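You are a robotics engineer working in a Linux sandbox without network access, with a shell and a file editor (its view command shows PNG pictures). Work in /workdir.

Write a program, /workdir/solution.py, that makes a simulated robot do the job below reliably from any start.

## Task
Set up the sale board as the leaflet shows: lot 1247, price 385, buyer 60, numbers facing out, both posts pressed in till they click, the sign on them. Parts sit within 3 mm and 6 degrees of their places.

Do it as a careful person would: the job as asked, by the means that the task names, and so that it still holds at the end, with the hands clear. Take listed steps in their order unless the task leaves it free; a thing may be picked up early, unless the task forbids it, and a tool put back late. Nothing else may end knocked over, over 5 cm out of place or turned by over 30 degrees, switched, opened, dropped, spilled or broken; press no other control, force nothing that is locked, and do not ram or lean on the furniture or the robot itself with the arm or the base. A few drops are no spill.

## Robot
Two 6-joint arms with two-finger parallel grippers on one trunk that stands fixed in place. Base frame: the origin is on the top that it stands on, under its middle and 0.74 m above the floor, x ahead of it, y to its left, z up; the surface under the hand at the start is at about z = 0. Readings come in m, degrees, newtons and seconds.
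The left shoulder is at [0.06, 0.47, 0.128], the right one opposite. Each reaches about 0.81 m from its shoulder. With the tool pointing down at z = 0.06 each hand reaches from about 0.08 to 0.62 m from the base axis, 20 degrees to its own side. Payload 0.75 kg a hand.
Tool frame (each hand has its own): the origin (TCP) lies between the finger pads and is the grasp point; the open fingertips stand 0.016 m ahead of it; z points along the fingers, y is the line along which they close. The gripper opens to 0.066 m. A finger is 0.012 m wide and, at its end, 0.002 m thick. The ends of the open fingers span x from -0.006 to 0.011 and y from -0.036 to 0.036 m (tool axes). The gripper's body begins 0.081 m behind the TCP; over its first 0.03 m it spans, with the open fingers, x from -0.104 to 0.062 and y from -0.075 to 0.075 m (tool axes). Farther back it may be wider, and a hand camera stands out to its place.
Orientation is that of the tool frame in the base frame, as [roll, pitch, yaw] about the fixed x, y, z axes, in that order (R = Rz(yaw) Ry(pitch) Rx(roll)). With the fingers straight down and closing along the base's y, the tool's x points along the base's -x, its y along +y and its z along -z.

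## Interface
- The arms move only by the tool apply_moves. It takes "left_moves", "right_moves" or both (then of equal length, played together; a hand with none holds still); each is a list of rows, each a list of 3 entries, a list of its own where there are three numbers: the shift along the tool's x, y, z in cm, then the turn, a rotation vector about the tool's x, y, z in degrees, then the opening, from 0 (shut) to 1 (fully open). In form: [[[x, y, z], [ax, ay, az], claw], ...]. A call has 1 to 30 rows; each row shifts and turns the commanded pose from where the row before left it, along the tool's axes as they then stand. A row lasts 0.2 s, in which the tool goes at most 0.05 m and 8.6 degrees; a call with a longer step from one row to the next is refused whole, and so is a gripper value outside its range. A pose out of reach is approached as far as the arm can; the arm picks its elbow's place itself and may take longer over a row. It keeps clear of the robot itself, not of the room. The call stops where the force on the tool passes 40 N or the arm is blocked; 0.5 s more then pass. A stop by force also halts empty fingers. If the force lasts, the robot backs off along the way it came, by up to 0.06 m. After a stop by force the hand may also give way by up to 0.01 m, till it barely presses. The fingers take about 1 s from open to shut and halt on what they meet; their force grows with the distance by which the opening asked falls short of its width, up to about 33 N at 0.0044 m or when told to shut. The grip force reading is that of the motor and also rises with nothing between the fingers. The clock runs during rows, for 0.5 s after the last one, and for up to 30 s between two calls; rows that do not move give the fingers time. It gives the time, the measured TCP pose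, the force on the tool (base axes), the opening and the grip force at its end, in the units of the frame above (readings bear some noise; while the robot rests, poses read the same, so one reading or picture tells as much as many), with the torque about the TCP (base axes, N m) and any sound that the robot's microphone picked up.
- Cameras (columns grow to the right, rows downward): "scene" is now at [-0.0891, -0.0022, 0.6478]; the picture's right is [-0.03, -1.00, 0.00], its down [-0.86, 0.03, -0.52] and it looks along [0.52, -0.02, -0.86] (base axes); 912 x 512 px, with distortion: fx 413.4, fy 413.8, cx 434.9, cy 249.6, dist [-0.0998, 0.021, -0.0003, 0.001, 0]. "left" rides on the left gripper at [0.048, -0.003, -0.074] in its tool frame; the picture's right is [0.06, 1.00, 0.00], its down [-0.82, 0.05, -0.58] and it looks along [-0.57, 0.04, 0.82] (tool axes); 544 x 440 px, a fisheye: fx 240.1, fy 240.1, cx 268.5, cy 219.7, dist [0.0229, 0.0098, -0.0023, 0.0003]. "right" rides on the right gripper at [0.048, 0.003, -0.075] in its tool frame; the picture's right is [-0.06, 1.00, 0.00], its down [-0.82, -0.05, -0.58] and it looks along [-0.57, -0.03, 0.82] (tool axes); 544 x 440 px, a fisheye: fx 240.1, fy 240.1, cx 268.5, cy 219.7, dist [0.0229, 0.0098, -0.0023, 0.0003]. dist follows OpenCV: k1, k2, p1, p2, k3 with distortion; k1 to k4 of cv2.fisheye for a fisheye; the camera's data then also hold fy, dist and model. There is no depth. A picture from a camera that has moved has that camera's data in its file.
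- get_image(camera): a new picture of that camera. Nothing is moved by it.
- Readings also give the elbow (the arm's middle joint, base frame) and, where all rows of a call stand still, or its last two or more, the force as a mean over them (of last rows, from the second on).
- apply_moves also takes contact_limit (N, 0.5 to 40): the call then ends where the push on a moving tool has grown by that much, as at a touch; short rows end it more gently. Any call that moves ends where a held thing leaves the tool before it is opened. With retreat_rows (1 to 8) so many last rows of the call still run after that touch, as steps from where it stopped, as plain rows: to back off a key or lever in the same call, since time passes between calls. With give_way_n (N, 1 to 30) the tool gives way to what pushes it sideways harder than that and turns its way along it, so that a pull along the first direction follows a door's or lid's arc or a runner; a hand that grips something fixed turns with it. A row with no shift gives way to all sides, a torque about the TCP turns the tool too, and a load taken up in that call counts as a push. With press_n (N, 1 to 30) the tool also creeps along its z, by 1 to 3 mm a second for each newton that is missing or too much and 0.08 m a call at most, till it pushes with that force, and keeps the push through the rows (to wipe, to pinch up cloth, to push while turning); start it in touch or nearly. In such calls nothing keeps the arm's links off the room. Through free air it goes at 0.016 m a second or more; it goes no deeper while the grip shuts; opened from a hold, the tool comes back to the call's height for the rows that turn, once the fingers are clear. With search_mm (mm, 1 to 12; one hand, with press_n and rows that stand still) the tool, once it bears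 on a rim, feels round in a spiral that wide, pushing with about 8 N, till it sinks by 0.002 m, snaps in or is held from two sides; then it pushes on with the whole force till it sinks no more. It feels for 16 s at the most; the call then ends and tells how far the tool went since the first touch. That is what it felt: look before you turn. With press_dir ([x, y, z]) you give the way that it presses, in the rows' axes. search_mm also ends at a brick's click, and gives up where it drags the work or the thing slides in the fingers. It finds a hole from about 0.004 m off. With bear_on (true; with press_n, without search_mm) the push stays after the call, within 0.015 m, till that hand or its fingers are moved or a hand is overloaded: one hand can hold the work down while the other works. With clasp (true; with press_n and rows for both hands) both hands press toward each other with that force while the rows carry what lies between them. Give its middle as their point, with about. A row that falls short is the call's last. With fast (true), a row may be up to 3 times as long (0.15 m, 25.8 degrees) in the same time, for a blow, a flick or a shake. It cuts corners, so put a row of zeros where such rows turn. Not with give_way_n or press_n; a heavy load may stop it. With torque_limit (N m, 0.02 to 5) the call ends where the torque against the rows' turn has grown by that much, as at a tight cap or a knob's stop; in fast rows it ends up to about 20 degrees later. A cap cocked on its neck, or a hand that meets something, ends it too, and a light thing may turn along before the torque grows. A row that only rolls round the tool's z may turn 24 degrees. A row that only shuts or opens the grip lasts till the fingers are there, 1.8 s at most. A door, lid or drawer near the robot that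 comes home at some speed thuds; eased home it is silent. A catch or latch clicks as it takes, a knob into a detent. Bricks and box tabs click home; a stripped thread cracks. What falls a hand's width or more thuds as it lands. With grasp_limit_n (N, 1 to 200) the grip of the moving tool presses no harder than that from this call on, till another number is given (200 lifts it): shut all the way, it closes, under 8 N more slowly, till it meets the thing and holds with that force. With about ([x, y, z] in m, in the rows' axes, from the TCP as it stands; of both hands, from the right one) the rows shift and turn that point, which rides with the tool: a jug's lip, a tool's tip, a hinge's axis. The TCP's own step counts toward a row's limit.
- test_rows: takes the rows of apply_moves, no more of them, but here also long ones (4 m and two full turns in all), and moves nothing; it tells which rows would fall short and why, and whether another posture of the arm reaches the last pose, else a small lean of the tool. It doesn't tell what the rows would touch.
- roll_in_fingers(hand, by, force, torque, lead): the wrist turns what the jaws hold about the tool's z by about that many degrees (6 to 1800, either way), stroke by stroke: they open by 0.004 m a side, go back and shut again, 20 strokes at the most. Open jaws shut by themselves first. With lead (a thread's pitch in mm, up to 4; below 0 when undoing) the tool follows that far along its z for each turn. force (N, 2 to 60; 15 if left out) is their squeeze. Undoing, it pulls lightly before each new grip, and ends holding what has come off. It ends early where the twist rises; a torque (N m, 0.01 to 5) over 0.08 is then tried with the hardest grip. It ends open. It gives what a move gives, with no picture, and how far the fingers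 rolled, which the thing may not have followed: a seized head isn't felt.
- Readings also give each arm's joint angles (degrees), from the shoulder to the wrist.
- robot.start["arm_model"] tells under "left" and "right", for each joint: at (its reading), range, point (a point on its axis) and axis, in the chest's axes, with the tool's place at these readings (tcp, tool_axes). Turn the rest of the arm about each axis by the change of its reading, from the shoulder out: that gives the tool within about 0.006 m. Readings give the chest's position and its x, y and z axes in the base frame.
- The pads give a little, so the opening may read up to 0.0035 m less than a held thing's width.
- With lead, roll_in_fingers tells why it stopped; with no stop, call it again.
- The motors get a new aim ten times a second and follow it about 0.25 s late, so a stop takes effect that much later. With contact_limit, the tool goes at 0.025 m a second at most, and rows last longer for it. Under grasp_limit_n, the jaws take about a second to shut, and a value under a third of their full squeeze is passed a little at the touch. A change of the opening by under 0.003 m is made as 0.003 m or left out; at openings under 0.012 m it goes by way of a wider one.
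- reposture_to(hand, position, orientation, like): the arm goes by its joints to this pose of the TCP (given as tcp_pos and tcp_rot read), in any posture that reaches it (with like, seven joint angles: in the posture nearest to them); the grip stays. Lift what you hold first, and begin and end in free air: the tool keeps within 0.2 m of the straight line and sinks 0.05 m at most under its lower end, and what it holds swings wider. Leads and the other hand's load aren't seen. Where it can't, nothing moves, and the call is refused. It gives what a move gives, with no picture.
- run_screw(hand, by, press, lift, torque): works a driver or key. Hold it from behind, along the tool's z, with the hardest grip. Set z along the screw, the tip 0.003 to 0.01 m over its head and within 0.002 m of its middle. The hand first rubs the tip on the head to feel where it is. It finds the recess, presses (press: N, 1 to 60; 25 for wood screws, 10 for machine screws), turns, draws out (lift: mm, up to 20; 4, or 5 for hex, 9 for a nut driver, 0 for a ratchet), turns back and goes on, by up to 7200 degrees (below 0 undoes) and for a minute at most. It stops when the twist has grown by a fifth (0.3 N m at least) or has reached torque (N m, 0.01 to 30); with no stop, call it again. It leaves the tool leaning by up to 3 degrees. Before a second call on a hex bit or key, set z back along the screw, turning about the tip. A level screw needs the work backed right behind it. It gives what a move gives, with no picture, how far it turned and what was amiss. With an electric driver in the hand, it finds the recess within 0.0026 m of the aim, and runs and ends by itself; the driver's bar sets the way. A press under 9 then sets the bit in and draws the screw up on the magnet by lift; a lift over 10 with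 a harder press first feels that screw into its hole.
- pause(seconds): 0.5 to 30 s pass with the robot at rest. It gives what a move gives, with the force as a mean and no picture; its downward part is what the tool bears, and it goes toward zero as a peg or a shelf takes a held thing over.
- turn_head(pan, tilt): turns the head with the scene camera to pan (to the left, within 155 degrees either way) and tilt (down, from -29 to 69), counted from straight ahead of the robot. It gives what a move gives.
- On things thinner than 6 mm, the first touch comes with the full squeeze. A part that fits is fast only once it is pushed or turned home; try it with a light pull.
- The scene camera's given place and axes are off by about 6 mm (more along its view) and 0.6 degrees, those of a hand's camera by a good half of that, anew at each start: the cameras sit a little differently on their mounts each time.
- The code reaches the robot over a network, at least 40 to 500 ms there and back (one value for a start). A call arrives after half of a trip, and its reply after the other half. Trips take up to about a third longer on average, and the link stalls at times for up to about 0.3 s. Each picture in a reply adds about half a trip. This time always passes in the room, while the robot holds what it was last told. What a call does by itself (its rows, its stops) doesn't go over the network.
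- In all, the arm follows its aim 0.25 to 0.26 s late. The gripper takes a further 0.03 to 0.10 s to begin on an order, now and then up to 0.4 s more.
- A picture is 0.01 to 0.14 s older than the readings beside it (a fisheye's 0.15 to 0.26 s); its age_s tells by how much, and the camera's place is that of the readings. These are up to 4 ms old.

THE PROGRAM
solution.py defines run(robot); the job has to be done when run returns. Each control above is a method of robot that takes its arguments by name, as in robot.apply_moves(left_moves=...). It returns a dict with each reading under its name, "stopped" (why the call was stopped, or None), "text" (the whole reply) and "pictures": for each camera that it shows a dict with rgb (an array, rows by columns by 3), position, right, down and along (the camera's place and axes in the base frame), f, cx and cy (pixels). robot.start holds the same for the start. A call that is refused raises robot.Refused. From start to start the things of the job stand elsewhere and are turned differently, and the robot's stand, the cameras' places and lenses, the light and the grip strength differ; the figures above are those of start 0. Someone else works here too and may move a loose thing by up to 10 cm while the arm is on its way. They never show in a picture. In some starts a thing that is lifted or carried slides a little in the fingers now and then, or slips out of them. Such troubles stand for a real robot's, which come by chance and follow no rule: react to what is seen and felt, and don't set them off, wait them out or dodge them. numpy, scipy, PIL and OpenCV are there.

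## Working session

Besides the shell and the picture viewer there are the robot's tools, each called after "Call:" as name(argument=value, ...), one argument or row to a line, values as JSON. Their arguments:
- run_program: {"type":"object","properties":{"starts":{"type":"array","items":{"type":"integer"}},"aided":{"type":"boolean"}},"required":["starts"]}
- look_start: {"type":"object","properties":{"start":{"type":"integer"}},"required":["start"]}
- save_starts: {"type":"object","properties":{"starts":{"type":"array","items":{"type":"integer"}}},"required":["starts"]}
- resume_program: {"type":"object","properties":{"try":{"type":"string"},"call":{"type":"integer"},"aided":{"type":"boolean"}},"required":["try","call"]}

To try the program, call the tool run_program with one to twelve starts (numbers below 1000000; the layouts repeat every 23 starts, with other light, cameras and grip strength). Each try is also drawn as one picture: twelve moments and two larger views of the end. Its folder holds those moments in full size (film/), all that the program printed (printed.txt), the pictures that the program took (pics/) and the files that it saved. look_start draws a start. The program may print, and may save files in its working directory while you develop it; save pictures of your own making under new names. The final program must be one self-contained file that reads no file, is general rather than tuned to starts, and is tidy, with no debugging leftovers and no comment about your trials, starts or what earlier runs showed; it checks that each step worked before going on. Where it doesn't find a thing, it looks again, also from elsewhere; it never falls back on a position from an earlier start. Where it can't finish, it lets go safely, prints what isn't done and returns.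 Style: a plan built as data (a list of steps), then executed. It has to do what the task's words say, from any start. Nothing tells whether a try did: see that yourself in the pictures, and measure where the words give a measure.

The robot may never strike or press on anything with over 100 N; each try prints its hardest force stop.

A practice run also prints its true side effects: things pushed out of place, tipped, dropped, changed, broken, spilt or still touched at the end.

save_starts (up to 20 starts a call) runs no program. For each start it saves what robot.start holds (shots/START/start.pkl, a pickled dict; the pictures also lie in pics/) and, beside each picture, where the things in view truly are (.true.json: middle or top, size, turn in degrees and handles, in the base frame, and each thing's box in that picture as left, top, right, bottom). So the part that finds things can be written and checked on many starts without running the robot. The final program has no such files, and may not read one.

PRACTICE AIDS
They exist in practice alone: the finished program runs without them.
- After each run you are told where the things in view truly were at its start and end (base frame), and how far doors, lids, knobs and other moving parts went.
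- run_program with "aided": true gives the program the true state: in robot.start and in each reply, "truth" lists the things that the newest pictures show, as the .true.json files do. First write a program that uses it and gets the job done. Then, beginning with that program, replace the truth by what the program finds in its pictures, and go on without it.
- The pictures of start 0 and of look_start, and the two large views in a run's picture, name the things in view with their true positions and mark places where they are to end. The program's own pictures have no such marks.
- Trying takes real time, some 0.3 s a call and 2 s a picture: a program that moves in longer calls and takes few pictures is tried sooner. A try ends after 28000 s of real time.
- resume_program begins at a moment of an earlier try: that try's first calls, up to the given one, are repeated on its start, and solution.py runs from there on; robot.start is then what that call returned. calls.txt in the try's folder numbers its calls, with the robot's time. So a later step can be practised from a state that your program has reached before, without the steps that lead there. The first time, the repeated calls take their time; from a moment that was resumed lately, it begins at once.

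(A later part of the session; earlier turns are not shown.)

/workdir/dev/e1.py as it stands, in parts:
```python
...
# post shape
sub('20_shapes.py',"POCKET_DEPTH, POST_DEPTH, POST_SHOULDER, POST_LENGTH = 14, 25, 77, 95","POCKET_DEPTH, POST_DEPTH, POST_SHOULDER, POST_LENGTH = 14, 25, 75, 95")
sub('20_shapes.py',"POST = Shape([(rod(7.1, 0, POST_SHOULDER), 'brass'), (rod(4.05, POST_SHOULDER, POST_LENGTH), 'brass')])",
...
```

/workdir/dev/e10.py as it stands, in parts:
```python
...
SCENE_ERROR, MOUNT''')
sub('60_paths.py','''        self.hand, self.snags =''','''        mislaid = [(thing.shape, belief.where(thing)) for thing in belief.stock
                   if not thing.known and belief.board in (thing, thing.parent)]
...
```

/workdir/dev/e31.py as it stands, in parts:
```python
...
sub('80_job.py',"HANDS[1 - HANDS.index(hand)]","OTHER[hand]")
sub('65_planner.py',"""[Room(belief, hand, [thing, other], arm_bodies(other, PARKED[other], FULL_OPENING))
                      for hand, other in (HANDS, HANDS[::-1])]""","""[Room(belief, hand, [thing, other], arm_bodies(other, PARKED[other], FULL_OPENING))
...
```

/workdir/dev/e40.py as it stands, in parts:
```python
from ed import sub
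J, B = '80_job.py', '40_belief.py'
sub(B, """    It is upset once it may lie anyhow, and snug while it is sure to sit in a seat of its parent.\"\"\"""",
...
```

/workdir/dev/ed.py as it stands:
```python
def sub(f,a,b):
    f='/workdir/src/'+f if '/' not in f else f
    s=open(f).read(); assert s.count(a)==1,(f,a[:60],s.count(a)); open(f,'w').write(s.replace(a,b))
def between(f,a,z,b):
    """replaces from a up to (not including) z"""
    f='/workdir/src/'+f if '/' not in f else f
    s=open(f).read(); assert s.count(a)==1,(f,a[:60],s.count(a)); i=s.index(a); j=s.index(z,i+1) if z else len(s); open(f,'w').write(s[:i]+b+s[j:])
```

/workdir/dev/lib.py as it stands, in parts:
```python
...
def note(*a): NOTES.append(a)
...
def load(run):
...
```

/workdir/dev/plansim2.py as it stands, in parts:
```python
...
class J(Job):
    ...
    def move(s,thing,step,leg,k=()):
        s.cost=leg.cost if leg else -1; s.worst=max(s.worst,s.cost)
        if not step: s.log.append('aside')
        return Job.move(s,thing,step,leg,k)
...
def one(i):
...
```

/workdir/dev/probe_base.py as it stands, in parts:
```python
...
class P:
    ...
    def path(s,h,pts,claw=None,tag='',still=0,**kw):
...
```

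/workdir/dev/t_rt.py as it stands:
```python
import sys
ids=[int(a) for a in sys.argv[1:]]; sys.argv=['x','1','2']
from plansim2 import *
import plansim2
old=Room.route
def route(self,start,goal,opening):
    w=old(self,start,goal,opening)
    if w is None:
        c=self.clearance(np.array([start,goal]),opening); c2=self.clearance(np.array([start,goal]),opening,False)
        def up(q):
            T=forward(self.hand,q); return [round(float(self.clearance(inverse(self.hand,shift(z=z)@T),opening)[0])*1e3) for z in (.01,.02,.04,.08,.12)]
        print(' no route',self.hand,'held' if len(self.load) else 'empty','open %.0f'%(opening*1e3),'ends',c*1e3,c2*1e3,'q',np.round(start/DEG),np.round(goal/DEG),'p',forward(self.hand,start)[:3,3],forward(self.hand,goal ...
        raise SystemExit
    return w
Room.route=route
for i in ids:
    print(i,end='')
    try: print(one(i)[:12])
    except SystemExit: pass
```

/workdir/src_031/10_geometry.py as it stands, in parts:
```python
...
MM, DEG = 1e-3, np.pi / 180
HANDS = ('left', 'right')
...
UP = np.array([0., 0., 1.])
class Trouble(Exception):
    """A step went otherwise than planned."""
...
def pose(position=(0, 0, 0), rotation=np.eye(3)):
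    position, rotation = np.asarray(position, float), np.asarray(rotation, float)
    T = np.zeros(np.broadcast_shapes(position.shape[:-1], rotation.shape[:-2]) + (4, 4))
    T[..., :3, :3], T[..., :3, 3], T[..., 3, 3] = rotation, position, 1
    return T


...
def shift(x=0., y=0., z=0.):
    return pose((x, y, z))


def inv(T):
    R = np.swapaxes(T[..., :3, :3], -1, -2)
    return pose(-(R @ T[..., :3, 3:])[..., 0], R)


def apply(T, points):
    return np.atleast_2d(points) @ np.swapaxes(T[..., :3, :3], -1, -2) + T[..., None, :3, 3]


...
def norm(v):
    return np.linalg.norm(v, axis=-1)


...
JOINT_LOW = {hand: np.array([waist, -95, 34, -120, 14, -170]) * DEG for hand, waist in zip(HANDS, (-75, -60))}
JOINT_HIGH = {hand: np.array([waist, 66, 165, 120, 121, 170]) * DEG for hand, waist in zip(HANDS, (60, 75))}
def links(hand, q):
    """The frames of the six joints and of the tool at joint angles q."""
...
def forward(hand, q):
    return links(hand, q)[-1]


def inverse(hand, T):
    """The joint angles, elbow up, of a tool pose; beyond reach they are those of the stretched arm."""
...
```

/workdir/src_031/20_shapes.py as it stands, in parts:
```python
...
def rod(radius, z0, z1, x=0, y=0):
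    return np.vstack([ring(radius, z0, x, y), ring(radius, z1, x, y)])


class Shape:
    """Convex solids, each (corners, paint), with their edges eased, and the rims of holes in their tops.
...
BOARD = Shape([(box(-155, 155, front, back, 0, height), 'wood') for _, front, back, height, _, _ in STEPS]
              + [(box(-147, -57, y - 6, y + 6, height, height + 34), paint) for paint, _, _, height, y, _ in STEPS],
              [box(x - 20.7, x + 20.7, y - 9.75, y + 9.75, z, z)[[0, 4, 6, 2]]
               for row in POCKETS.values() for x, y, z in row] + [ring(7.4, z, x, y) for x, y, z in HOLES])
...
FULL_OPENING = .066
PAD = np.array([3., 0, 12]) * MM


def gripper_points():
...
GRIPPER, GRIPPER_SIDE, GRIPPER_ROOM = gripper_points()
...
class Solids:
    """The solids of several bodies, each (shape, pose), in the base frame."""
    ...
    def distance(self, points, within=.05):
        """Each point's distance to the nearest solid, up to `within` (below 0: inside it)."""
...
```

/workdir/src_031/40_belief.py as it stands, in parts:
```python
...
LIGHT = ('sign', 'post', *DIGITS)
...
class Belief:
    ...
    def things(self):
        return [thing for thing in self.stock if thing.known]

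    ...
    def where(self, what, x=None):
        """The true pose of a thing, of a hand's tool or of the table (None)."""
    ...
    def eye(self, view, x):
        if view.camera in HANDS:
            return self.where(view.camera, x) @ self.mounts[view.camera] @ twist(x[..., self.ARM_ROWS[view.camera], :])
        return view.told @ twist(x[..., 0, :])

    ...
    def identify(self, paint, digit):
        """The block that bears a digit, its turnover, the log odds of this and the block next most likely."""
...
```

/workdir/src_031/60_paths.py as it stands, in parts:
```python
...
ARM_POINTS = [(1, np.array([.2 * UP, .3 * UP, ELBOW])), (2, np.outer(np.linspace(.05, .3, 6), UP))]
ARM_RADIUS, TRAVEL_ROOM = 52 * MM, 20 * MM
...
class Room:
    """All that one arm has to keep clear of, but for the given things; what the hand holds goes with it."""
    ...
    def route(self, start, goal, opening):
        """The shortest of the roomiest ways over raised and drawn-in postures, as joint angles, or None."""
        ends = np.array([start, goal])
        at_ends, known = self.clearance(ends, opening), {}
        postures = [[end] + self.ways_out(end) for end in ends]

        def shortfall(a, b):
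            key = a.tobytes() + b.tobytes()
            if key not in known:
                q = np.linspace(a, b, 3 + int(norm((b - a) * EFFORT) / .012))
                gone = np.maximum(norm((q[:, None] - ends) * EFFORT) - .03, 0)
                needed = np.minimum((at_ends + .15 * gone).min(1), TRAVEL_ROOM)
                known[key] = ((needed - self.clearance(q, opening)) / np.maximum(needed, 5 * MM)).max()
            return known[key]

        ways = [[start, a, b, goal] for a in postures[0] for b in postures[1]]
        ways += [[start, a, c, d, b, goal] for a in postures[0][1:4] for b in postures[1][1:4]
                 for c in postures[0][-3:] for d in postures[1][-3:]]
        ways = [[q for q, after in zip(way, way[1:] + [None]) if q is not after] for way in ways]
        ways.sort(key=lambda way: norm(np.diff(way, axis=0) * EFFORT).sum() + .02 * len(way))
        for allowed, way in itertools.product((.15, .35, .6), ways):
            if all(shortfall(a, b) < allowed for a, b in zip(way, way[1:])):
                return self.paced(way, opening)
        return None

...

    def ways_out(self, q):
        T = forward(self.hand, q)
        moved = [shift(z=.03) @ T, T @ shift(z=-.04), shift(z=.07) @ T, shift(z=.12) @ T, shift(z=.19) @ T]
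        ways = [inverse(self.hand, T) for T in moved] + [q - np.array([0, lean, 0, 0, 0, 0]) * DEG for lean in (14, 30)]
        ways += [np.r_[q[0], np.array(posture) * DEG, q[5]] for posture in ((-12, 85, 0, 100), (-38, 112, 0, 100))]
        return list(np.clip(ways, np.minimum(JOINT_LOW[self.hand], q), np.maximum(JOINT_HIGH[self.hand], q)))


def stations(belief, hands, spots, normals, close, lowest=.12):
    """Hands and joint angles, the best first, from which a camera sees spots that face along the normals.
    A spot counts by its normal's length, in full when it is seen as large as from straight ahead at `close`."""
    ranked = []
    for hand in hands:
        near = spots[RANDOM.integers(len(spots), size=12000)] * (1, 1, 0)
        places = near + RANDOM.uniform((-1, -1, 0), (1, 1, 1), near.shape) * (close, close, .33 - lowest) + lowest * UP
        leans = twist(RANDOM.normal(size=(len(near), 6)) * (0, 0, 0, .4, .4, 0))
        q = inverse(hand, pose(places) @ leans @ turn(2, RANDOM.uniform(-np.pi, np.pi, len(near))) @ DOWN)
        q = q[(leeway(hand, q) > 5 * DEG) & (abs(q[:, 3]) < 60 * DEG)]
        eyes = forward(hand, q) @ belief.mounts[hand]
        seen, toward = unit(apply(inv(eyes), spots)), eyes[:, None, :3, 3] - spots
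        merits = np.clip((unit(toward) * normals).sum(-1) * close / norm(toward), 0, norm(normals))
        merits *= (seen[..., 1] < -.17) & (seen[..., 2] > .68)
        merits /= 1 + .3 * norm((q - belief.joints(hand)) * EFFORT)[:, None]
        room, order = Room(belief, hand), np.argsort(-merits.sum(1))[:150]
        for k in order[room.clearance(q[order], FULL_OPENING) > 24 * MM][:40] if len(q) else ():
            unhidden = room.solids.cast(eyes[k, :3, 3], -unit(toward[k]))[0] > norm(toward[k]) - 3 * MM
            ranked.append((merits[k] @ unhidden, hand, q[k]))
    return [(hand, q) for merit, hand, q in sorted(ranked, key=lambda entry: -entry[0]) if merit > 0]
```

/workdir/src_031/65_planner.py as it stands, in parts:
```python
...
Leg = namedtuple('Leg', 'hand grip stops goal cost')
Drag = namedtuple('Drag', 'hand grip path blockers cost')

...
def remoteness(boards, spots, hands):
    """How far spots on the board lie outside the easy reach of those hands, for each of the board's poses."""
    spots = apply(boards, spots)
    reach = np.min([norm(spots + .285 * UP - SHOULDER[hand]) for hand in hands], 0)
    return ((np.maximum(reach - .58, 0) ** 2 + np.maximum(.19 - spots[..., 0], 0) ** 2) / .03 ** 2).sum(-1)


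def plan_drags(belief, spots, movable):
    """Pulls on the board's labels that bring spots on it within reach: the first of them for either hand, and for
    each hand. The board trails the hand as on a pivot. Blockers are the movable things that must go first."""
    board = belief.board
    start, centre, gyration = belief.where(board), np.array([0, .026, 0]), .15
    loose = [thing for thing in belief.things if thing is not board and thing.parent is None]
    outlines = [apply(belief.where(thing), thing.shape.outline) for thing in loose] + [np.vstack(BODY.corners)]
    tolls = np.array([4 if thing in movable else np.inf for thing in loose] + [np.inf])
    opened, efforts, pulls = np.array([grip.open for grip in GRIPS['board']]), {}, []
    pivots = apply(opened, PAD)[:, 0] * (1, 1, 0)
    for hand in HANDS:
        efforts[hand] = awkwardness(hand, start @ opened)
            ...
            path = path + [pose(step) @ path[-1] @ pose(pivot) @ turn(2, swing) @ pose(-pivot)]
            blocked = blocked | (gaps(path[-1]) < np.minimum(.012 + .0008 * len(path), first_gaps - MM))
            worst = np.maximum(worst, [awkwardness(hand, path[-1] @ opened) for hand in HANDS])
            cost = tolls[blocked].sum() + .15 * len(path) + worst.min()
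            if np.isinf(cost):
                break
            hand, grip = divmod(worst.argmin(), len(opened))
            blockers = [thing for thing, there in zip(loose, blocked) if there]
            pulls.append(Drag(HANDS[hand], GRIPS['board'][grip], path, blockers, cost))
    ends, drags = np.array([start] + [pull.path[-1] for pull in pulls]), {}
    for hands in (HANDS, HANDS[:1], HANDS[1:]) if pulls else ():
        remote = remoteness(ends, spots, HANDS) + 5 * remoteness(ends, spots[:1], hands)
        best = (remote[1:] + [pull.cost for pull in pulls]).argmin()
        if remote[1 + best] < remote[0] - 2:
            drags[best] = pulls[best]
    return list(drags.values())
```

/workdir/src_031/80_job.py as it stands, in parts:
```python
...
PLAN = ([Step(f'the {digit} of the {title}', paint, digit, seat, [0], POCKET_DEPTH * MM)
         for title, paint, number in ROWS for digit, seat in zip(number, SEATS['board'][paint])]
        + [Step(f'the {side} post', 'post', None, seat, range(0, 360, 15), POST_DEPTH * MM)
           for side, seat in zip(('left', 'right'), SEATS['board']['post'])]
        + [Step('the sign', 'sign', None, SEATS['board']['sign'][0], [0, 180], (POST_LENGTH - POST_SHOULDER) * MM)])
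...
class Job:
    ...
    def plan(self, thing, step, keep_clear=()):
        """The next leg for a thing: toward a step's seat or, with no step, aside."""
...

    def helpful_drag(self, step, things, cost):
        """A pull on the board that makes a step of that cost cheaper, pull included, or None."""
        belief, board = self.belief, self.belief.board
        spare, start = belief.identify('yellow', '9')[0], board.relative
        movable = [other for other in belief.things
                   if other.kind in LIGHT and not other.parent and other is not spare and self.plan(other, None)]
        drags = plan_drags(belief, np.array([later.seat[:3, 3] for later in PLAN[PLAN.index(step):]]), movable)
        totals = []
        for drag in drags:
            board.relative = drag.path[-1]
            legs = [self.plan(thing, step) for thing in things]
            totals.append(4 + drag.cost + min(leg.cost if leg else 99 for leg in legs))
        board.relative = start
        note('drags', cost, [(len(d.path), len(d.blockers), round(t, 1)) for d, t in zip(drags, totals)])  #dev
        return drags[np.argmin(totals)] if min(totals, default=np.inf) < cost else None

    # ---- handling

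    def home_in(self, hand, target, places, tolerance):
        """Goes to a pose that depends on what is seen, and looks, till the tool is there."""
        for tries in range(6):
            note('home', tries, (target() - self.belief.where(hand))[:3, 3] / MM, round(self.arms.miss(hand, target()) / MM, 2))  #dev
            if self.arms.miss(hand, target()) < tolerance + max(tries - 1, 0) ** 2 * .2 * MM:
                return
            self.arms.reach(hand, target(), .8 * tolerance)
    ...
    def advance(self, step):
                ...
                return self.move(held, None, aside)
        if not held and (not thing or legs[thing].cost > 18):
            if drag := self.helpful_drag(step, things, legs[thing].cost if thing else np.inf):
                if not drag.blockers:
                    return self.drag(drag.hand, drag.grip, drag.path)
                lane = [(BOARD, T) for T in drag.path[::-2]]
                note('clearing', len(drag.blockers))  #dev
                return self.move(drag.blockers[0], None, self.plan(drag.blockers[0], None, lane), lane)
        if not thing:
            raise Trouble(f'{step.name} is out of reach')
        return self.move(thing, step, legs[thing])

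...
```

```bash
cd /workdir/dev && export OMP_NUM_THREADS=1 && cat ed.py && cat > e42.py <<'EOF'
from ed import *
f='60_paths.py'
between(f,"    def ways_out(self, q):","def stations(",'''    def ways_out(self, q):
        """Postures to go by when leaving joint angles q: four near ones first, and four high ones last."""
        T, stretch, lean = forward(self.hand, q), np.array([0, 0, -1, 0, 1, 0]) * DEG, np.eye(6)[1] * DEG
        moved = [T @ shift(z=-.04)] + [shift(z=height) @ T for height in (.03, .07, .12, .19)]
        ways = [q + 12 * stretch, *inverse(self.hand, np.array(moved)), q - 14 * lean, q + 35 * stretch, q - 30 * lean]
        ways += [np.r_[q[0], np.array(posture) * DEG, q[5]] for posture in ((-12, 85, 0, 100), (-38, 112, 0, 100))]
        return list(np.clip(ways, np.minimum(JOINT_LOW[self.hand], q), np.maximum(JOINT_HIGH[self.hand], q)))


''')
sub(f,"""for a in postures[0][1:4] for b in postures[1][1:4]
                 for c in postures[0][-3:] for d in postures[1][-3:]]""","""for a in postures[0][1:5] for b in postures[1][1:5]
                 for c in postures[0][-4:] for d in postures[1][-4:]]""")
EOF
python e42.py; grep -n "def stations" ../src/60_paths.py; sed -n 66,86p ../src/60_paths.py
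```

```text
def sub(f,a,b):
    f='/workdir/src/'+f if '/' not in f else f
    s=open(f).read(); assert s.count(a)==1,(f,a[:60],s.count(a)); open(f,'w').write(s.replace(a,b))
def between(f,a,z,b):
    """replaces from a up to (not including) z"""
    f='/workdir/src/'+f if '/' not in f else f
    s=open(f).read(); assert s.count(a)==1,(f,a[:60],s.count(a)); i=s.index(a); j=s.index(z,i+1) if z else len(s); open(f,'w').write(s[:i]+b+s[j:])
83:def stations(belief, hands, spots, normals, close, lowest=.12):
            while steps[-1] is not corner:
                left = norm((corner - steps[-1]) * EFFORT)
                ahead = steps[-1] + np.outer([0, min(.03 / (left + 1e-9), 1)], corner - steps[-1])
                room = self.clearance(ahead, opening).min()
                stride = np.interp(room, (.008, .018, .027), (.012, .025, .055))
                steps.append(corner if left < stride else steps[-1] + (corner - steps[-1]) * stride / left)
        return steps[1:]

    def ways_out(self, q):
        """Postures to go by when leaving joint angles q: four near ones first, and four high ones last."""
        T, stretch, lean = forward(self.hand, q), np.array([0, 0, -1, 0, 1, 0]) * DEG, np.eye(6)[1] * DEG
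        moved = [T @ shift(z=-.04)] + [shift(z=height) @ T for height in (.03, .07, .12, .19)]
        ways = [q + 12 * stretch, *inverse(self.hand, np.array(moved)), q - 14 * lean, q + 35 * stretch, q - 30 * lean]
        ways += [np.r_[q[0], np.array(posture) * DEG, q[5]] for posture in ((-12, 85, 0, 100), (-38, 112, 0, 100))]
        return list(np.clip(ways, np.minimum(JOINT_LOW[self.hand], q), np.maximum(JOINT_HIGH[self.hand], q)))


def stations(belief, hands, spots, normals, close, lowest=.12):
    """Hands and joint angles, the best first, from which a camera sees spots that face along the normals.
    A spot counts by its normal's length, in full when it is seen as large as from straight ahead at `close`."""
    ranked = []
```

```bash
cd /workdir/dev && export OMP_NUM_THREADS=1 && cat > e43.py <<'EOF'
from ed import *
f='65_planner.py'
sub(f,"Drag = namedtuple('Drag', 'hand grip path blockers cost')","Drag = namedtuple('Drag', 'hand grip path blockers cost gain')")
sub(f,'''def plan_drags(belief, spots, movable):
    """Pulls on the board's labels that bring spots on it within reach: the first of them for either hand, and for
    each hand. The board trails the hand as on a pivot. Blockers are the movable things that must go first."""
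''','''def hindrance(boards, places):
    """How much the board, in each of its poses, is in the way of a hand over each of some places on the table."""
    room = Solids([(BOARD, np.eye(4))]).distance(apply(inv(boards), places * (1, 1, 0) + .095 * UP), .09)
    return ((.09 - room) / .03) ** 2


def plan_drags(belief, spots, places, movable):
    """Pulls on the board's labels that bring spots on it within reach and leave room at places beside it, above all
    the first of each. The board trails the hand as on a pivot. Blockers are the movable things that must go first."""
''')
sub(f,"GRIPS['board'][grip], path, blockers, cost))","GRIPS['board'][grip], path, blockers, cost, 0))")
between(f,"    for hands in (HANDS, HANDS[:1], HANDS[1:]) if pulls else ():",None,'''    hindered = hindrance(ends, places)
    overall = remoteness(ends, spots, HANDS) + hindered.sum(1)
    urges = [remoteness(ends, spots[:1], hands) for hands in (HANDS, HANDS[:1], HANDS[1:])]
    for urge in urges + [urge + hindered[:, 0] for urge in urges] if pulls else ():
        gains = overall[0] + 5 * urge[0] - overall[1:] - 5 * urge[1:]
        best = (gains - [pull.cost for pull in pulls]).argmax()
        if gains[best] > 2:
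            drags[best] = pulls[best]._replace(gain=overall[0] - overall[1 + best])
    return list(drags.values())
''')
f='80_job.py'
between(f,"    def helpful_drag(self, step, things, cost):","    # ---- handling",'''    def loose_parts(self):
        """The parts that have yet to go onto the board."""
        spare = self.belief.identify('yellow', '9')[0]
        return [thing for thing in self.belief.things
                if thing.kind in LIGHT and thing.parent is not self.belief.board and thing is not spare]

    def helpful_drag(self, step, things, cost):
        """A pull on the board that makes a step of that cost cheaper, pull included, or at least leads that way."""
        belief, board, parts = self.belief, self.belief.board, self.loose_parts()
        spots = np.array([later.seat[:3, 3] for later in PLAN[PLAN.index(step):]])
        places = np.array([belief.where(thing)[:3, 3] for thing in things[:1] + parts])
        drags = plan_drags(belief, spots, places, [part for part in parts if not part.parent and self.plan(part, None)])
        start, totals = board.relative, []
        for drag in drags:
            board.relative = drag.path[-1]
            costs = [leg.cost for leg in (self.plan(thing, step) for thing in things) if leg]
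            totals.append(4 + drag.cost + min(costs, default=99 if drag.gain > 2 else np.inf))
        board.relative = start
        note('drags', cost, [(len(d.path), len(d.blockers), round(t, 1)) for d, t in zip(drags, totals)])  #dev
        return drags[np.argmin(totals)] if min(totals, default=np.inf) < cost else None

    def make_room(self, step, things):
        """Takes away the nearest part that may be in the way of gripping the things for a step."""
        belief = self.belief
        zone = [(SURROUNDINGS, pose(belief.where(thing)[:3, 3] * (1, 1, 0))) for thing in things]
        depths = {part: Solids(zone).distance(apply(belief.where(part), part.shape.outline)).min()
                  for part in self.loose_parts() if part not in things and not part.parent}
        for part in sorted(depths, key=depths.get):
            if depths[part] < 0 and (leg := self.plan(part, None, zone)):
                return self.move(part, None, leg, zone)
        raise Trouble(f'{step.name} is out of reach')

''')
sub(f,'''        if not thing:
            raise Trouble(f'{step.name} is out of reach')
        return self.move(thing, step, legs[thing])''','''        return self.move(thing, step, legs[thing]) if thing else self.make_room(step, things)''')
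sub('20_shapes.py',"PAD = np.array([3., 0, 12]) * MM\n","PAD = np.array([3., 0, 12]) * MM\nSURROUNDINGS = Shape([(rod(100, -100, 200), 'robot')])\n")
EOF
python e43.py; grep -n "LIGHT" ../src/*.py | head; timeout 570 python plansim2.py 0 1 >/dev/null; cat > ps3.py <<'EOF'
"""ps3.py IDS: plansim2 for a list of ids"""
import sys
ids=[int(a) for a in sys.argv[1:]]; sys.argv=['x','1','2']
from plansim2 import *
if __name__=='__main__':
    with mp.Pool(2) as p:
        for r in p.imap(one,ids): print(r,flush=True)
EOF
timeout 540 python ps3.py 63 78 108 146 34 85 89 105 123 142 144 145 157 181 117 169 43 | cut -c1-260
```

```text
../src/40_belief.py:5:LIGHT = ('sign', 'post', *DIGITS)
../src/40_belief.py:275:        thing.parent, thing.prints, thing.stops, thing.upset = None, {}, [], thing.kind in LIGHT
../src/80_job.py:176:                if thing.kind in LIGHT and thing.parent is not self.belief.board and thing is not spare]
../src/80_job.py:416:            if other.kind in LIGHT and not (held or other.snug and other not in things) and seat.distance(
 63 FAIL  15s w 7 l3 | r7,T:no route,T:no route,aside,T:no route,aside,T:no route,aside,T:no route,aside,T:no route,aside,T:no route,aside,T:no route,aside,T:no route,aside,T:no route
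 78 ok     9s w 8 r0 | r2 | r5 | l0 | l2 | r2 | l3 | r1 | l8,l2 | r0,P0 | r1,P0 | l7
108 ok    24s w13 l2 | r3 | r1 | l0 | l2 | r8,r3 | l3 | r13,T:no route,T:no route,aside,T:no route,aside,T:no route,aside,r12,l3 | l2 | r0,P0 | r3,P0 | l0
146 ok    24s w 9 l0 | r6,l1 | r8,l2 | l7,l1 | l6 | r9,r2 | l3 | r4,T:no route,T:no route,aside,r5 | l3 | r6,P0 | r2,P0 | l0
 34 ok    21s w11 l1 | r0 | r2 | l0 | l2 | r2 | DRAG7,r11,r3 | r2 | l8,l1 | r0,P0 | r1,P0 | l1
 85 ok    20s w11 l2 | r0 | DRAG6,r5 | l1 | l2 | r11,l1 | l1 | r8,l3 | l1 | r0,P0 | r3,P0 | l0
 89 ok    18s w10 l5,r0 | r1 | r1 | l2 | l2 | DRAG9,r10,l1 | l2 | r3 | l1 | r0,P0 | r2,P0 | l1
105 ok    23s w14 DRAG6,l13,r2 | r3 | r0 | l0 | l2 | r1 | l2 | r3 | l1 | r0,P0 | r0,P0 | l14,r4
123 ok    20s w 9 l9,l0 | r1 | DRAG5,r3 | l0 | l2 | r7,l2 | l1 | r7,l1 | l1 | r1,P0 | r8,P0 | l1
142 FAIL  57s w13 l1 | DRAG7,l13,l1 | aside,r5,DRAG5,l6 | aside,l0,T:out of reach,T:out of reach,T:out of reach,T:out of reach
144 ok    16s w16 l8,l1 | DRAG5,r2 | r0 | l16,l0 | l1 | r3 | l1 | r3 | l2 | r0,P0 | r1,P0 | l2
145 ok    22s w15 l2 | DRAG5,l11,l1 | r0 | l10,l0 | l7,l2 | r1 | l5 | r3 | l2 | r0,P0 | r0,P0 | l15,r7
157 ok    29s w 9 l5 | r0 | r0 | DRAG3,l7,l0 | l8,l3 | r5 | l5,l1 | r9,r2 | l1 | r0,P0 | r0,P0 | l2
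181 ok    37s w15 l1 | r5,l1 | r8,l3 | aside,r1,aside,l1,DRAG17,l1 | r1 | r2 | l6,l2 | r6 | DRAG5,l15,r1 | r3,P0 | r8,l0,P0 | l0
117 FAIL  57s w 4 l4,r0 | r0 | aside,l0,DRAG11,DRAG2,aside,r0,T:out of reach,T:out of reach,T:out of reach,T:out of reach
169 ok    26s w11 l0 | DRAG6,r8 | r5,r2 | l2 | l2 | r11,l1 | l2 | r10,l1 | l2 | r0,P0 | r3,P0 | l0
 43 FAIL  27s w 5 l5,r0 | T:out of reach,T:out of reach,T:out of reach,T:out of reach
```

```bash
cd /workdir/dev && export OMP_NUM_THREADS=1 && timeout 300 python t_rt.py 63 108 146; python - <<'EOF'
import cv2,numpy as np
ims=[cv2.imread(f'/tmp/ps_{i}.png') for i in (63,142,117,43)]
cv2.imwrite('v.png',np.vstack([i[60:] for i in ims]))
EOF
```

```text
63 no route right held open 40 ends [ 8.35 28.  ] [ 8.35 28.  ] q [  66.   -9.  128.    0.   60. -162.] [ 34.   0. 118.  -0.  62.  32.] p [ 0.17 -0.22  0.09] [ 0.33 -0.29  0.09] [4, -1, -8, -19, -25] [28, 28, 28, 28, 28]
108 no route right held open 40 ends [ 4.1  22.38] [ 4.1  27.38] q [ 32. -37. 156.  26.  38. -49.] [ 44.  53.  38.  24.  70. -54.] p [ 0.21 -0.31  0.08] [0.46 0.03 0.08] [1, -2, -6, -11, -13] [26, 28, 28, 28, 28]
146 no route right held open 18 ends [ 3.46 14.59] [ 3.46 14.59] q [ 63. -10. 131.  -5.  69. -24.] [ 66.  24.  84. -10.  75. -77.] p [ 0.18 -0.27  0.08] [ 0.28 -0.07  0.09] [-1, -6, -14, -25, -31] [18, 22, 27, 28, 28]
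```

View /workdir/dev/v.png

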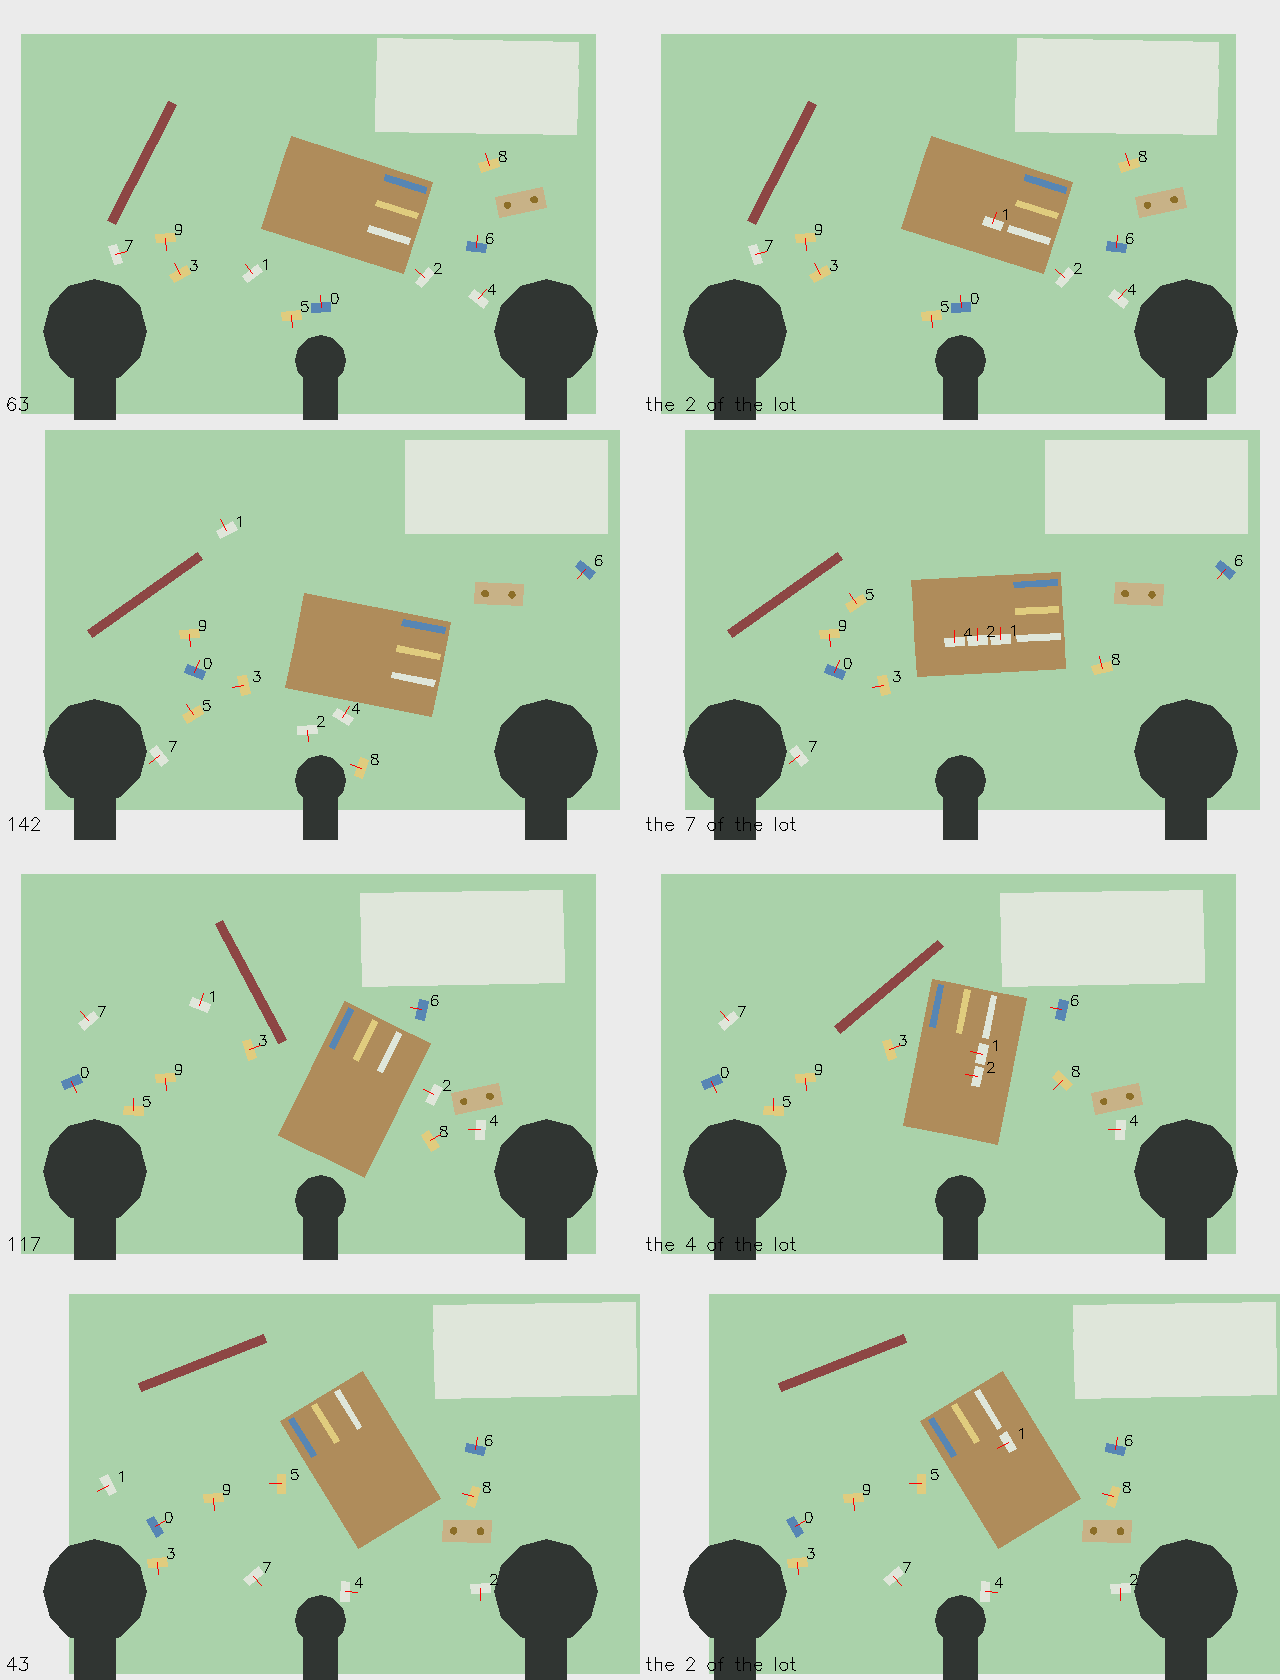

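```bash
cd /workdir/dev && export OMP_NUM_THREADS=1 && cat > t_rt2.py <<'EOF'
import sys
ids=[int(a) for a in sys.argv[1:]]; sys.argv=['x','1','2']
from plansim2 import *
old=Room.route
def terms(self,q,opening):
    frames=links(self.hand,np.atleast_2d(q)); load=self.load
    points=np.vstack([GRIPPER,load]); points=points+np.multiply.outer(opening/2,np.outer(np.pad(GRIPPER_SIDE,(0,len(load))),(0,1,0)))
    arm=np.concatenate([apply(frames[k],along) for k,along in ARM_POINTS],1)
    P=apply(frames[-1],points); room=self.solids.distance(P,.04)-np.pad(GRIPPER_ROOM,(0,len(load)))
    folded=apply(inv(frames[1])@frames[-1],points[...,::4,:]); own=norm(folded-np.clip(folded,0,.3*UP)).min(1)
    a=self.solids.distance(arm,.08)
    return 'room %.0f at %s own %.0f arm %.0f at %s'%(room.min()*1e3,P[0,room.argmin()].round(2),(own[0]-ARM_RADIUS)*1e3,(a.min()-ARM_RADIUS)*1e3,arm[0,a.argmin()].round(2))
def route(self,start,goal,opening):
    w=old(self,start,goal,opening)
    if w is None:
        for q in [start]+self.ways_out(start): print(np.round(q/DEG),terms(self,q,opening))
        raise SystemExit
    return w
Room.route=route
for i in ids:
    print(i)
    try: print(one(i)[:12])
    except SystemExit: pass
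EOF
timeout 300 python t_rt2.py 63 146
```

```text
63
[  66.   -9.  128.    0.   60. -162.] room 16 at [ 0.16 -0.18  0.12] own 121 arm 8 at [ 0.04 -0.51  0.42]
[  66.   -9.  116.    0.   72. -162.] room 6 at [ 0.17 -0.17  0.1 ] own 155 arm 8 at [ 0.04 -0.51  0.42]
[  66.  -12.  124.    0.   69. -162.] room 28 at [ 0.16 -0.19  0.12] own 131 arm -8 at [ 0.03 -0.53  0.42]
[  66.  -12.  125.    0.   67. -162.] room 25 at [ 0.15 -0.19  0.12] own 128 arm -5 at [ 0.04 -0.53  0.42]
[  66.  -14.  119.    0.   75. -162.] room 29 at [ 0.16 -0.2   0.11] own 140 arm -17 at [ 0.03 -0.54  0.42]
[  66.  -16.  111.    0.   85. -162.] room 30 at [ 0.12 -0.22  0.44] own 156 arm -25 at [ 0.03 -0.55  0.42]
[  66.  -16.   98.    0.   98. -162.] room 30 at [ 0.12 -0.22  0.5 ] own 175 arm -24 at [ 0.03 -0.54  0.42]
[  66.  -23.  128.    0.   60. -162.] room 16 at [ 0.17 -0.19  0.11] own 121 arm -56 at [ 0.01 -0.58  0.4 ]
[  66.   -9.   93.    0.   95. -162.] room 30 at [ 0.14 -0.19  0.49] own 186 arm 8 at [ 0.04 -0.51  0.42]
[  66.  -39.  128.    0.   60. -162.] room 30 at [ 0.07 -0.34  0.42] own 121 arm -122 at [-0.02 -0.64  0.36]
[  66.  -12.   85.    0.  100. -162.] room 30 at [ 0.12 -0.22  0.55] own 191 arm -7 at [ 0.03 -0.53  0.42]
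[  66.  -38.  112.    0.  100. -162.] room 30 at [ 0.07 -0.34  0.51] own 141 arm -119 at [-0.01 -0.64  0.36]
146
[ 63. -10. 131.  -5.  69. -24.] room 16 at [ 0.2  -0.28  0.08] own 143 arm 3 at [ 0.04 -0.52  0.42]
[ 63. -10. 119.  -5.  81. -24.] room 19 at [ 0.2  -0.23  0.1 ] own 178 arm 3 at [ 0.04 -0.52  0.42]
[ 64. -13. 125.  -4.  77. -24.] room 30 at [ 0.22 -0.19  0.34] own 157 arm -8 at [ 0.03 -0.53  0.42]
[ 63. -13. 127.  -4.  75. -24.] room 30 at [ 0.22 -0.2   0.33] own 149 arm -10 at [ 0.03 -0.53  0.42]
[ 63. -16. 122.  -4.  83. -25.] room 30 at [ 0.22 -0.2   0.37] own 155 arm -22 at [ 0.02 -0.54  0.42]
[ 63. -18. 114.  -4.  93. -26.] room 30 at [ 0.22 -0.2   0.42] own 157 arm -31 at [ 0.02 -0.55  0.41]
[ 63. -17. 100.  -5. 106. -27.] room 30 at [ 0.22 -0.2   0.49] own 176 arm -30 at [ 0.02 -0.55  0.41]
[ 63. -24. 131.  -5.  69. -24.] room 22 at [ 0.19 -0.28  0.09] own 143 arm -59 at [ 0.   -0.58  0.4 ]
[ 63. -10.  96.  -5. 104. -24.] room 30 at [ 0.24 -0.16  0.48] own 207 arm 3 at [ 0.04 -0.52  0.42]
[ 63. -40. 131.  -5.  69. -24.] room 30 at [ 0.16 -0.31  0.44] own 143 arm -122 at [-0.03 -0.64  0.36]
[ 63. -12.  85.   0. 100. -24.] room 30 at [ 0.22 -0.19  0.56] own 239 arm -5 at [ 0.03 -0.53  0.42]
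[ 63. -38. 112.   0. 100. -24.] room 30 at [ 0.16 -0.31  0.52] own 138 arm -114 at [-0.02 -0.63  0.36]
```

```bash
cd /workdir/dev && export OMP_NUM_THREADS=1 && python - <<'EOF'
import pickle,numpy as np,cv2,glob
W=pickle.load(open('layouts.pkl','rb'))
off=[(W[i]['9']-W[0]['9'])[:2,3].round(3) for i in range(23)]
print([(i,tuple(o)) for i,o in enumerate(off)])
k=int(np.argmax([o[1] for o in off])); print(k)
ims=[cv2.imread(glob.glob(f'/workdir/shots/{k}/pics/*{c}.png')[0]) for c in('scene','right')]
ims[1]=np.pad(ims[1],((0,72),(0,0),(0,0)))
cv2.imwrite('v.png',np.hstack(ims))
EOF
```

```text
[(0, (np.float64(0.0), np.float64(0.0))), (1, (np.float64(0.0), np.float64(0.05))), (2, (np.float64(-0.05), np.float64(0.1))), (3, (np.float64(0.0), np.float64(0.05))), (4, (np.float64(0.0), np.float64(0.05))), (5, (np.float64(-0.05), np.float64(0.1))), (6, (np.float64(0.0), np.float64(0.05))), (7, (np.float64(0.0), np.float64(0.05))), (8, (np.float64(-0.05), np.float64(0.1))), (9, (np.float64(0.0), np.float64(0.05))), (10, (np.float64(0.0), np.float64(0.1))), (11, (np.float64(-0.05), np.float64(0.0))), (12, (np.float64(0.0), np.float64(0.05))), (13, (np.float64(0.0), np.float64(0.0))), (14, (np.float64(0.0), np.float64(0.05))), (15, (np.float64(0.0), np.float64(0.05))), (16, (np.float64(0.0), np.float64(0.05))), (17, (np.float64(-0.05), np.float64(0.1))), (18, (np.float64(0.0), np.float64(0.05))), (19, (np.float64(0.0), np.float64(0.0))), (20, (np.float64(-0.05), np.float64(0.0))), (21, (np.float64(0.0), np.float64(0.05))), (22, (np.float64(0.0), np.float64(0.05)))]
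2
```

View /workdir/dev/v.png

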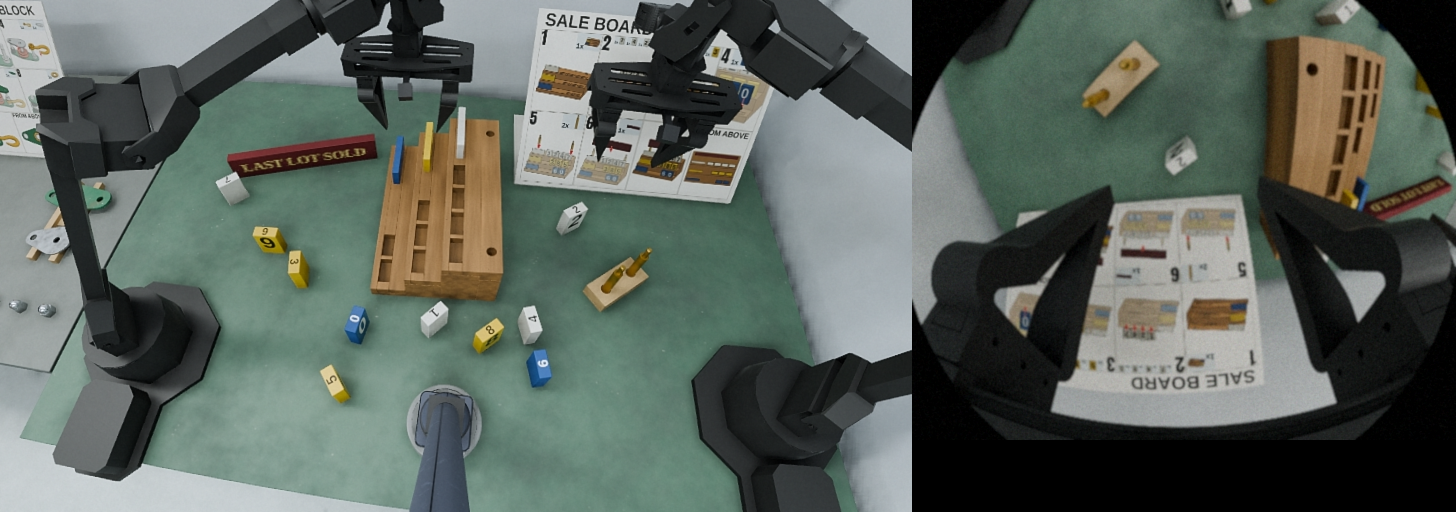

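```bash
cd /workdir/dev && export OMP_NUM_THREADS=1 && python - <<'EOF'
from ed import *
f='60_paths.py'
sub(f,"T, stretch, lean = forward(self.hand, q), np.array([0, 0, -1, 0, 1, 0]) * DEG, np.eye(6)[1] * DEG","T, stretch, lean = forward(self.hand, q), np.array([0, 1, -4, 0, 3, 0]) * DEG, np.eye(6)[1] * DEG")
sub(f,"ways = [q + 12 * stretch, *inverse(self.hand, np.array(moved)), q - 14 * lean, q + 35 * stretch, q - 30 * lean]","ways = [q + 4 * stretch, *inverse(self.hand, np.array(moved)), q - 14 * lean, q + 11 * stretch, q - 30 * lean]")
EOF
timeout 540 python ps3.py 63 108 146 109 127 177 | cut -c1-260
```

```text
 63 FAIL  13s w 7 l3 | r7,T:no route,T:no route,aside,T:no route,aside,T:no route,aside,T:no route,aside,T:no route,aside,T:no route,aside,T:no route,aside,T:no route,aside,T:no route
108 ok    12s w12 l2 | r3 | r1 | l0 | l2 | r8,r3 | l3 | r12,l2 | l2 | r0,P0 | r3,P0 | l0
146 ok    19s w10 l0 | r10,l1 | r8,l2 | l7,l1 | l6 | r9,r2 | l3 | r4 | l3 | r6,P0 | r2,P0 | l0
109 ok    15s w12 l5,r1 | r6 | r8,r0 | l9,r1 | l1 | r1 | l2 | r9,l1 | l6,l2 | r2,P1 | r0,P0 | l12,r5
127 ok    14s w 8 l5,l1 | r0 | r1,T:no route,T:no route,aside,r3 | l8,l0 | l1 | r2 | l8,l2 | r3 | l3 | r0,P0 | r2,P0 | l8,r0
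177 ok    44s w17 l3 | r3 | r13,r0 | l6,r1 | l8,l3 | r8,r1 | l9,r4 | r11,r2 | l12,r4 | r1,T:no route,T:no route,aside,r2,P0 | r0,P0 | l17,r9
```

```bash
cd /workdir/dev && export OMP_NUM_THREADS=1 && timeout 300 python t_rt.py 63 127 177;  timeout 300 python t_rt2.py 63 127 177 | cut -c1-120
```

```text
63 no route right held open 40 ends [ 8.35 28.  ] [ 8.35 28.  ] q [  66.   -9.  128.    0.   60. -162.] [ 34.   0. 118.  -0.  62.  32.] p [ 0.17 -0.22  0.09] [ 0.33 -0.29  0.09] [4, -1, -8, -19, -25] [28, 28, 28, 28, 28]
127 no route right held open 18 ends [15.  8.] [15.   21.75] q [  61.  -19.  138.    0.   61. -118.] [ 71.  32.  54.   0.  94. -29.] p [ 0.17 -0.28  0.08] [0.23 0.01 0.17] [12, 7, 0, -10, -14] [8, 8, 22, 28, 28]
177 no route right held open 14 ends [10.39 13.  ] [10.39 28.  ] q [ 55. -22. 138.  -3.  73. 166.] [56. 41. 40. -6. 91. 33.] p [ 0.17 -0.33  0.1 ] [ 0.39 -0.01  0.17] [6, 3, -3, -11, -13] [23, 28, 28, 28, 28]
63
[  66.   -9.  128.    0.   60. -162.] room 16 at [ 0.16 -0.18  0.12] own 121 arm 8 at [ 0.04 -0.51  0.42]
[  66.   -5.  112.    0.   72. -162.] room -4 at [ 0.19 -0.16  0.09] own 170 arm 27 at [ 0.05 -0.49  0.43]
[  66.  -12.  124.    0.   69. -162.] room 28 at [ 0.16 -0.19  0.12] own 131 arm -8 at [ 0.03 -0.53  0.42]
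[  66.  -12.  125.    0.   67. -162.] room 25 at [ 0.15 -0.19  0.12] own 128 arm -5 at [ 0.04 -0.53  0.42]
[  66.  -14.  119.    0.   75. -162.] room 29 at [ 0.16 -0.2   0.11] own 140 arm -17 at [ 0.03 -0.54  0.42]
[  66.  -16.  111.    0.   85. -162.] room 30 at [ 0.12 -0.22  0.44] own 156 arm -25 at [ 0.03 -0.55  0.42]
[  66.  -16.   98.    0.   98. -162.] room 30 at [ 0.12 -0.22  0.5 ] own 175 arm -24 at [ 0.03 -0.54  0.42]
[  66.  -23.  128.    0.   60. -162.] room 16 at [ 0.17 -0.19  0.11] own 121 arm -56 at [ 0.01 -0.58  0.4 ]
[  66.    2.   84.    0.   93. -162.] room 30 at [ 0.16 -0.13  0.47] own 203 arm 28 at [ 0.06 -0.46  0.33]
[  66.  -39.  128.    0.   60. -162.] room 30 at [ 0.07 -0.34  0.42] own 121 arm -122 at [-0.02 -0.64  0.36]
[  66.  -12.   85.    0.  100. -162.] room 30 at [ 0.12 -0.22  0.55] own 191 arm -7 at [ 0.03 -0.53  0.42]
[  66.  -38.  112.    0.  100. -162.] room 30 at [ 0.07 -0.34  0.51] own 141 arm -119 at [-0.01 -0.64  0.36]
127
[  61.  -19.  138.    0.   61. -118.] room 15 at [ 0.19 -0.24  0.11] own 93 arm 16 at [ 0.01 -0.55  0.41]
[  61.  -15.  122.    0.   73. -118.] room -0 at [ 0.2  -0.23  0.1 ] own 153 arm 28 at [ 0.04 -0.51  0.32]
[  61.  -22.  133.    0.   70. -118.] room 29 at [ 0.18 -0.26  0.13] own 108 arm 0 at [ 0.   -0.57  0.41]
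[  61.  -22.  134.    0.   68. -118.] room 25 at [ 0.18 -0.25  0.12] own 104 arm 3 at [ 0.01 -0.57  0.41]
[  61.  -24.  128.    0.   76. -118.] room 30 at [ 0.13 -0.24  0.38] own 120 arm -8 at [ 0.   -0.58  0.4 ]
[  61.  -26.  119.    0.   86. -118.] room 30 at [ 0.13 -0.24  0.43] own 143 arm -14 at [-0.   -0.58  0.4 ]
[  61.  -25.  106.    0.  100. -118.] room 30 at [ 0.13 -0.24  0.5 ] own 172 arm -11 at [-0.   -0.58  0.4 ]
[  61.  -33.  138.    0.   61. -118.] room 24 at [ 0.19 -0.25  0.1 ] own 93 arm -41 at [-0.02 -0.61  0.38]
[  61.   -8.   94.    0.   94. -118.] room 30 at [ 0.18 -0.16  0.48] own 209 arm 28 at [ 0.05 -0.49  0.33]
[  61.  -49.  138.    0.   61. -118.] room 30 at [ 0.07 -0.35  0.41] own 93 arm -97 at [-0.05 -0.67  0.33]
[  61.  -12.   85.    0.  100. -118.] room 30 at [ 0.16 -0.19  0.55] own 213 arm 28 at [ 0.04 -0.51  0.32]
[  61.  -38.  112.    0.  100. -118.] room 30 at [ 0.1  -0.31  0.52] own 146 arm -61 at [-0.03 -0.63  0.36]
177
[ 55. -22. 138.  -3.  73. 166.] room 18 at [ 0.17 -0.33  0.04] own 63 arm 10 at [-0.   -0.56  0.41]
[ 55. -18. 122.  -3.  85. 166.] room 6 at [ 0.2  -0.29  0.1 ] own 120 arm 26 at [ 0.01 -0.54  0.41]
[ 55. -24. 132.  -2.  82. 166.] room 24 at [ 0.18 -0.32  0.09] own 87 arm 2 at [-0.01 -0.57  0.4 ]
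[ 55. -24. 134.  -3.  80. 166.] room 30 at [ 0.14 -0.31  0.36] own 78 arm -0 at [-0.01 -0.57  0.4 ]
[ 55. -27. 128.  -3.  88. 166.] room 30 at [ 0.14 -0.31  0.4 ] own 98 arm -9 at [-0.02 -0.58  0.4 ]
[ 55. -28. 119.  -3.  98. 165.] room 30 at [ 0.14 -0.31  0.45] own 123 arm -13 at [-0.02 -0.58  0.39]
[ 55. -26. 105.  -3. 111. 165.] room 30 at [ 0.14 -0.31  0.52] own 151 arm -9 at [-0.02 -0.58  0.4 ]
[ 55. -36. 138.  -3.  73. 166.] room 16 at [ 0.18 -0.31  0.09] own 63 arm -42 at [-0.04 -0.61  0.37]
[ 55. -11.  94.  -3. 106. 166.] room 30 at [ 0.19 -0.24  0.5 ] own 171 arm 28 at [ 0.04 -0.5   0.32]
[ 55. -52. 138.  -3.  73. 166.] room 30 at [ 0.07 -0.41  0.39] own 63 arm -91 at [-0.08 -0.66  0.31]
[ 55. -12.  85.   0. 100. 166.] room 30 at [ 0.18 -0.26  0.55] own 191 arm 28 at [ 0.04 -0.5   0.32]
[ 55. -38. 112.   0. 100. 166.] room 30 at [ 0.1  -0.37  0.51] own 141 arm -50 at [-0.05 -0.62  0.36]
```

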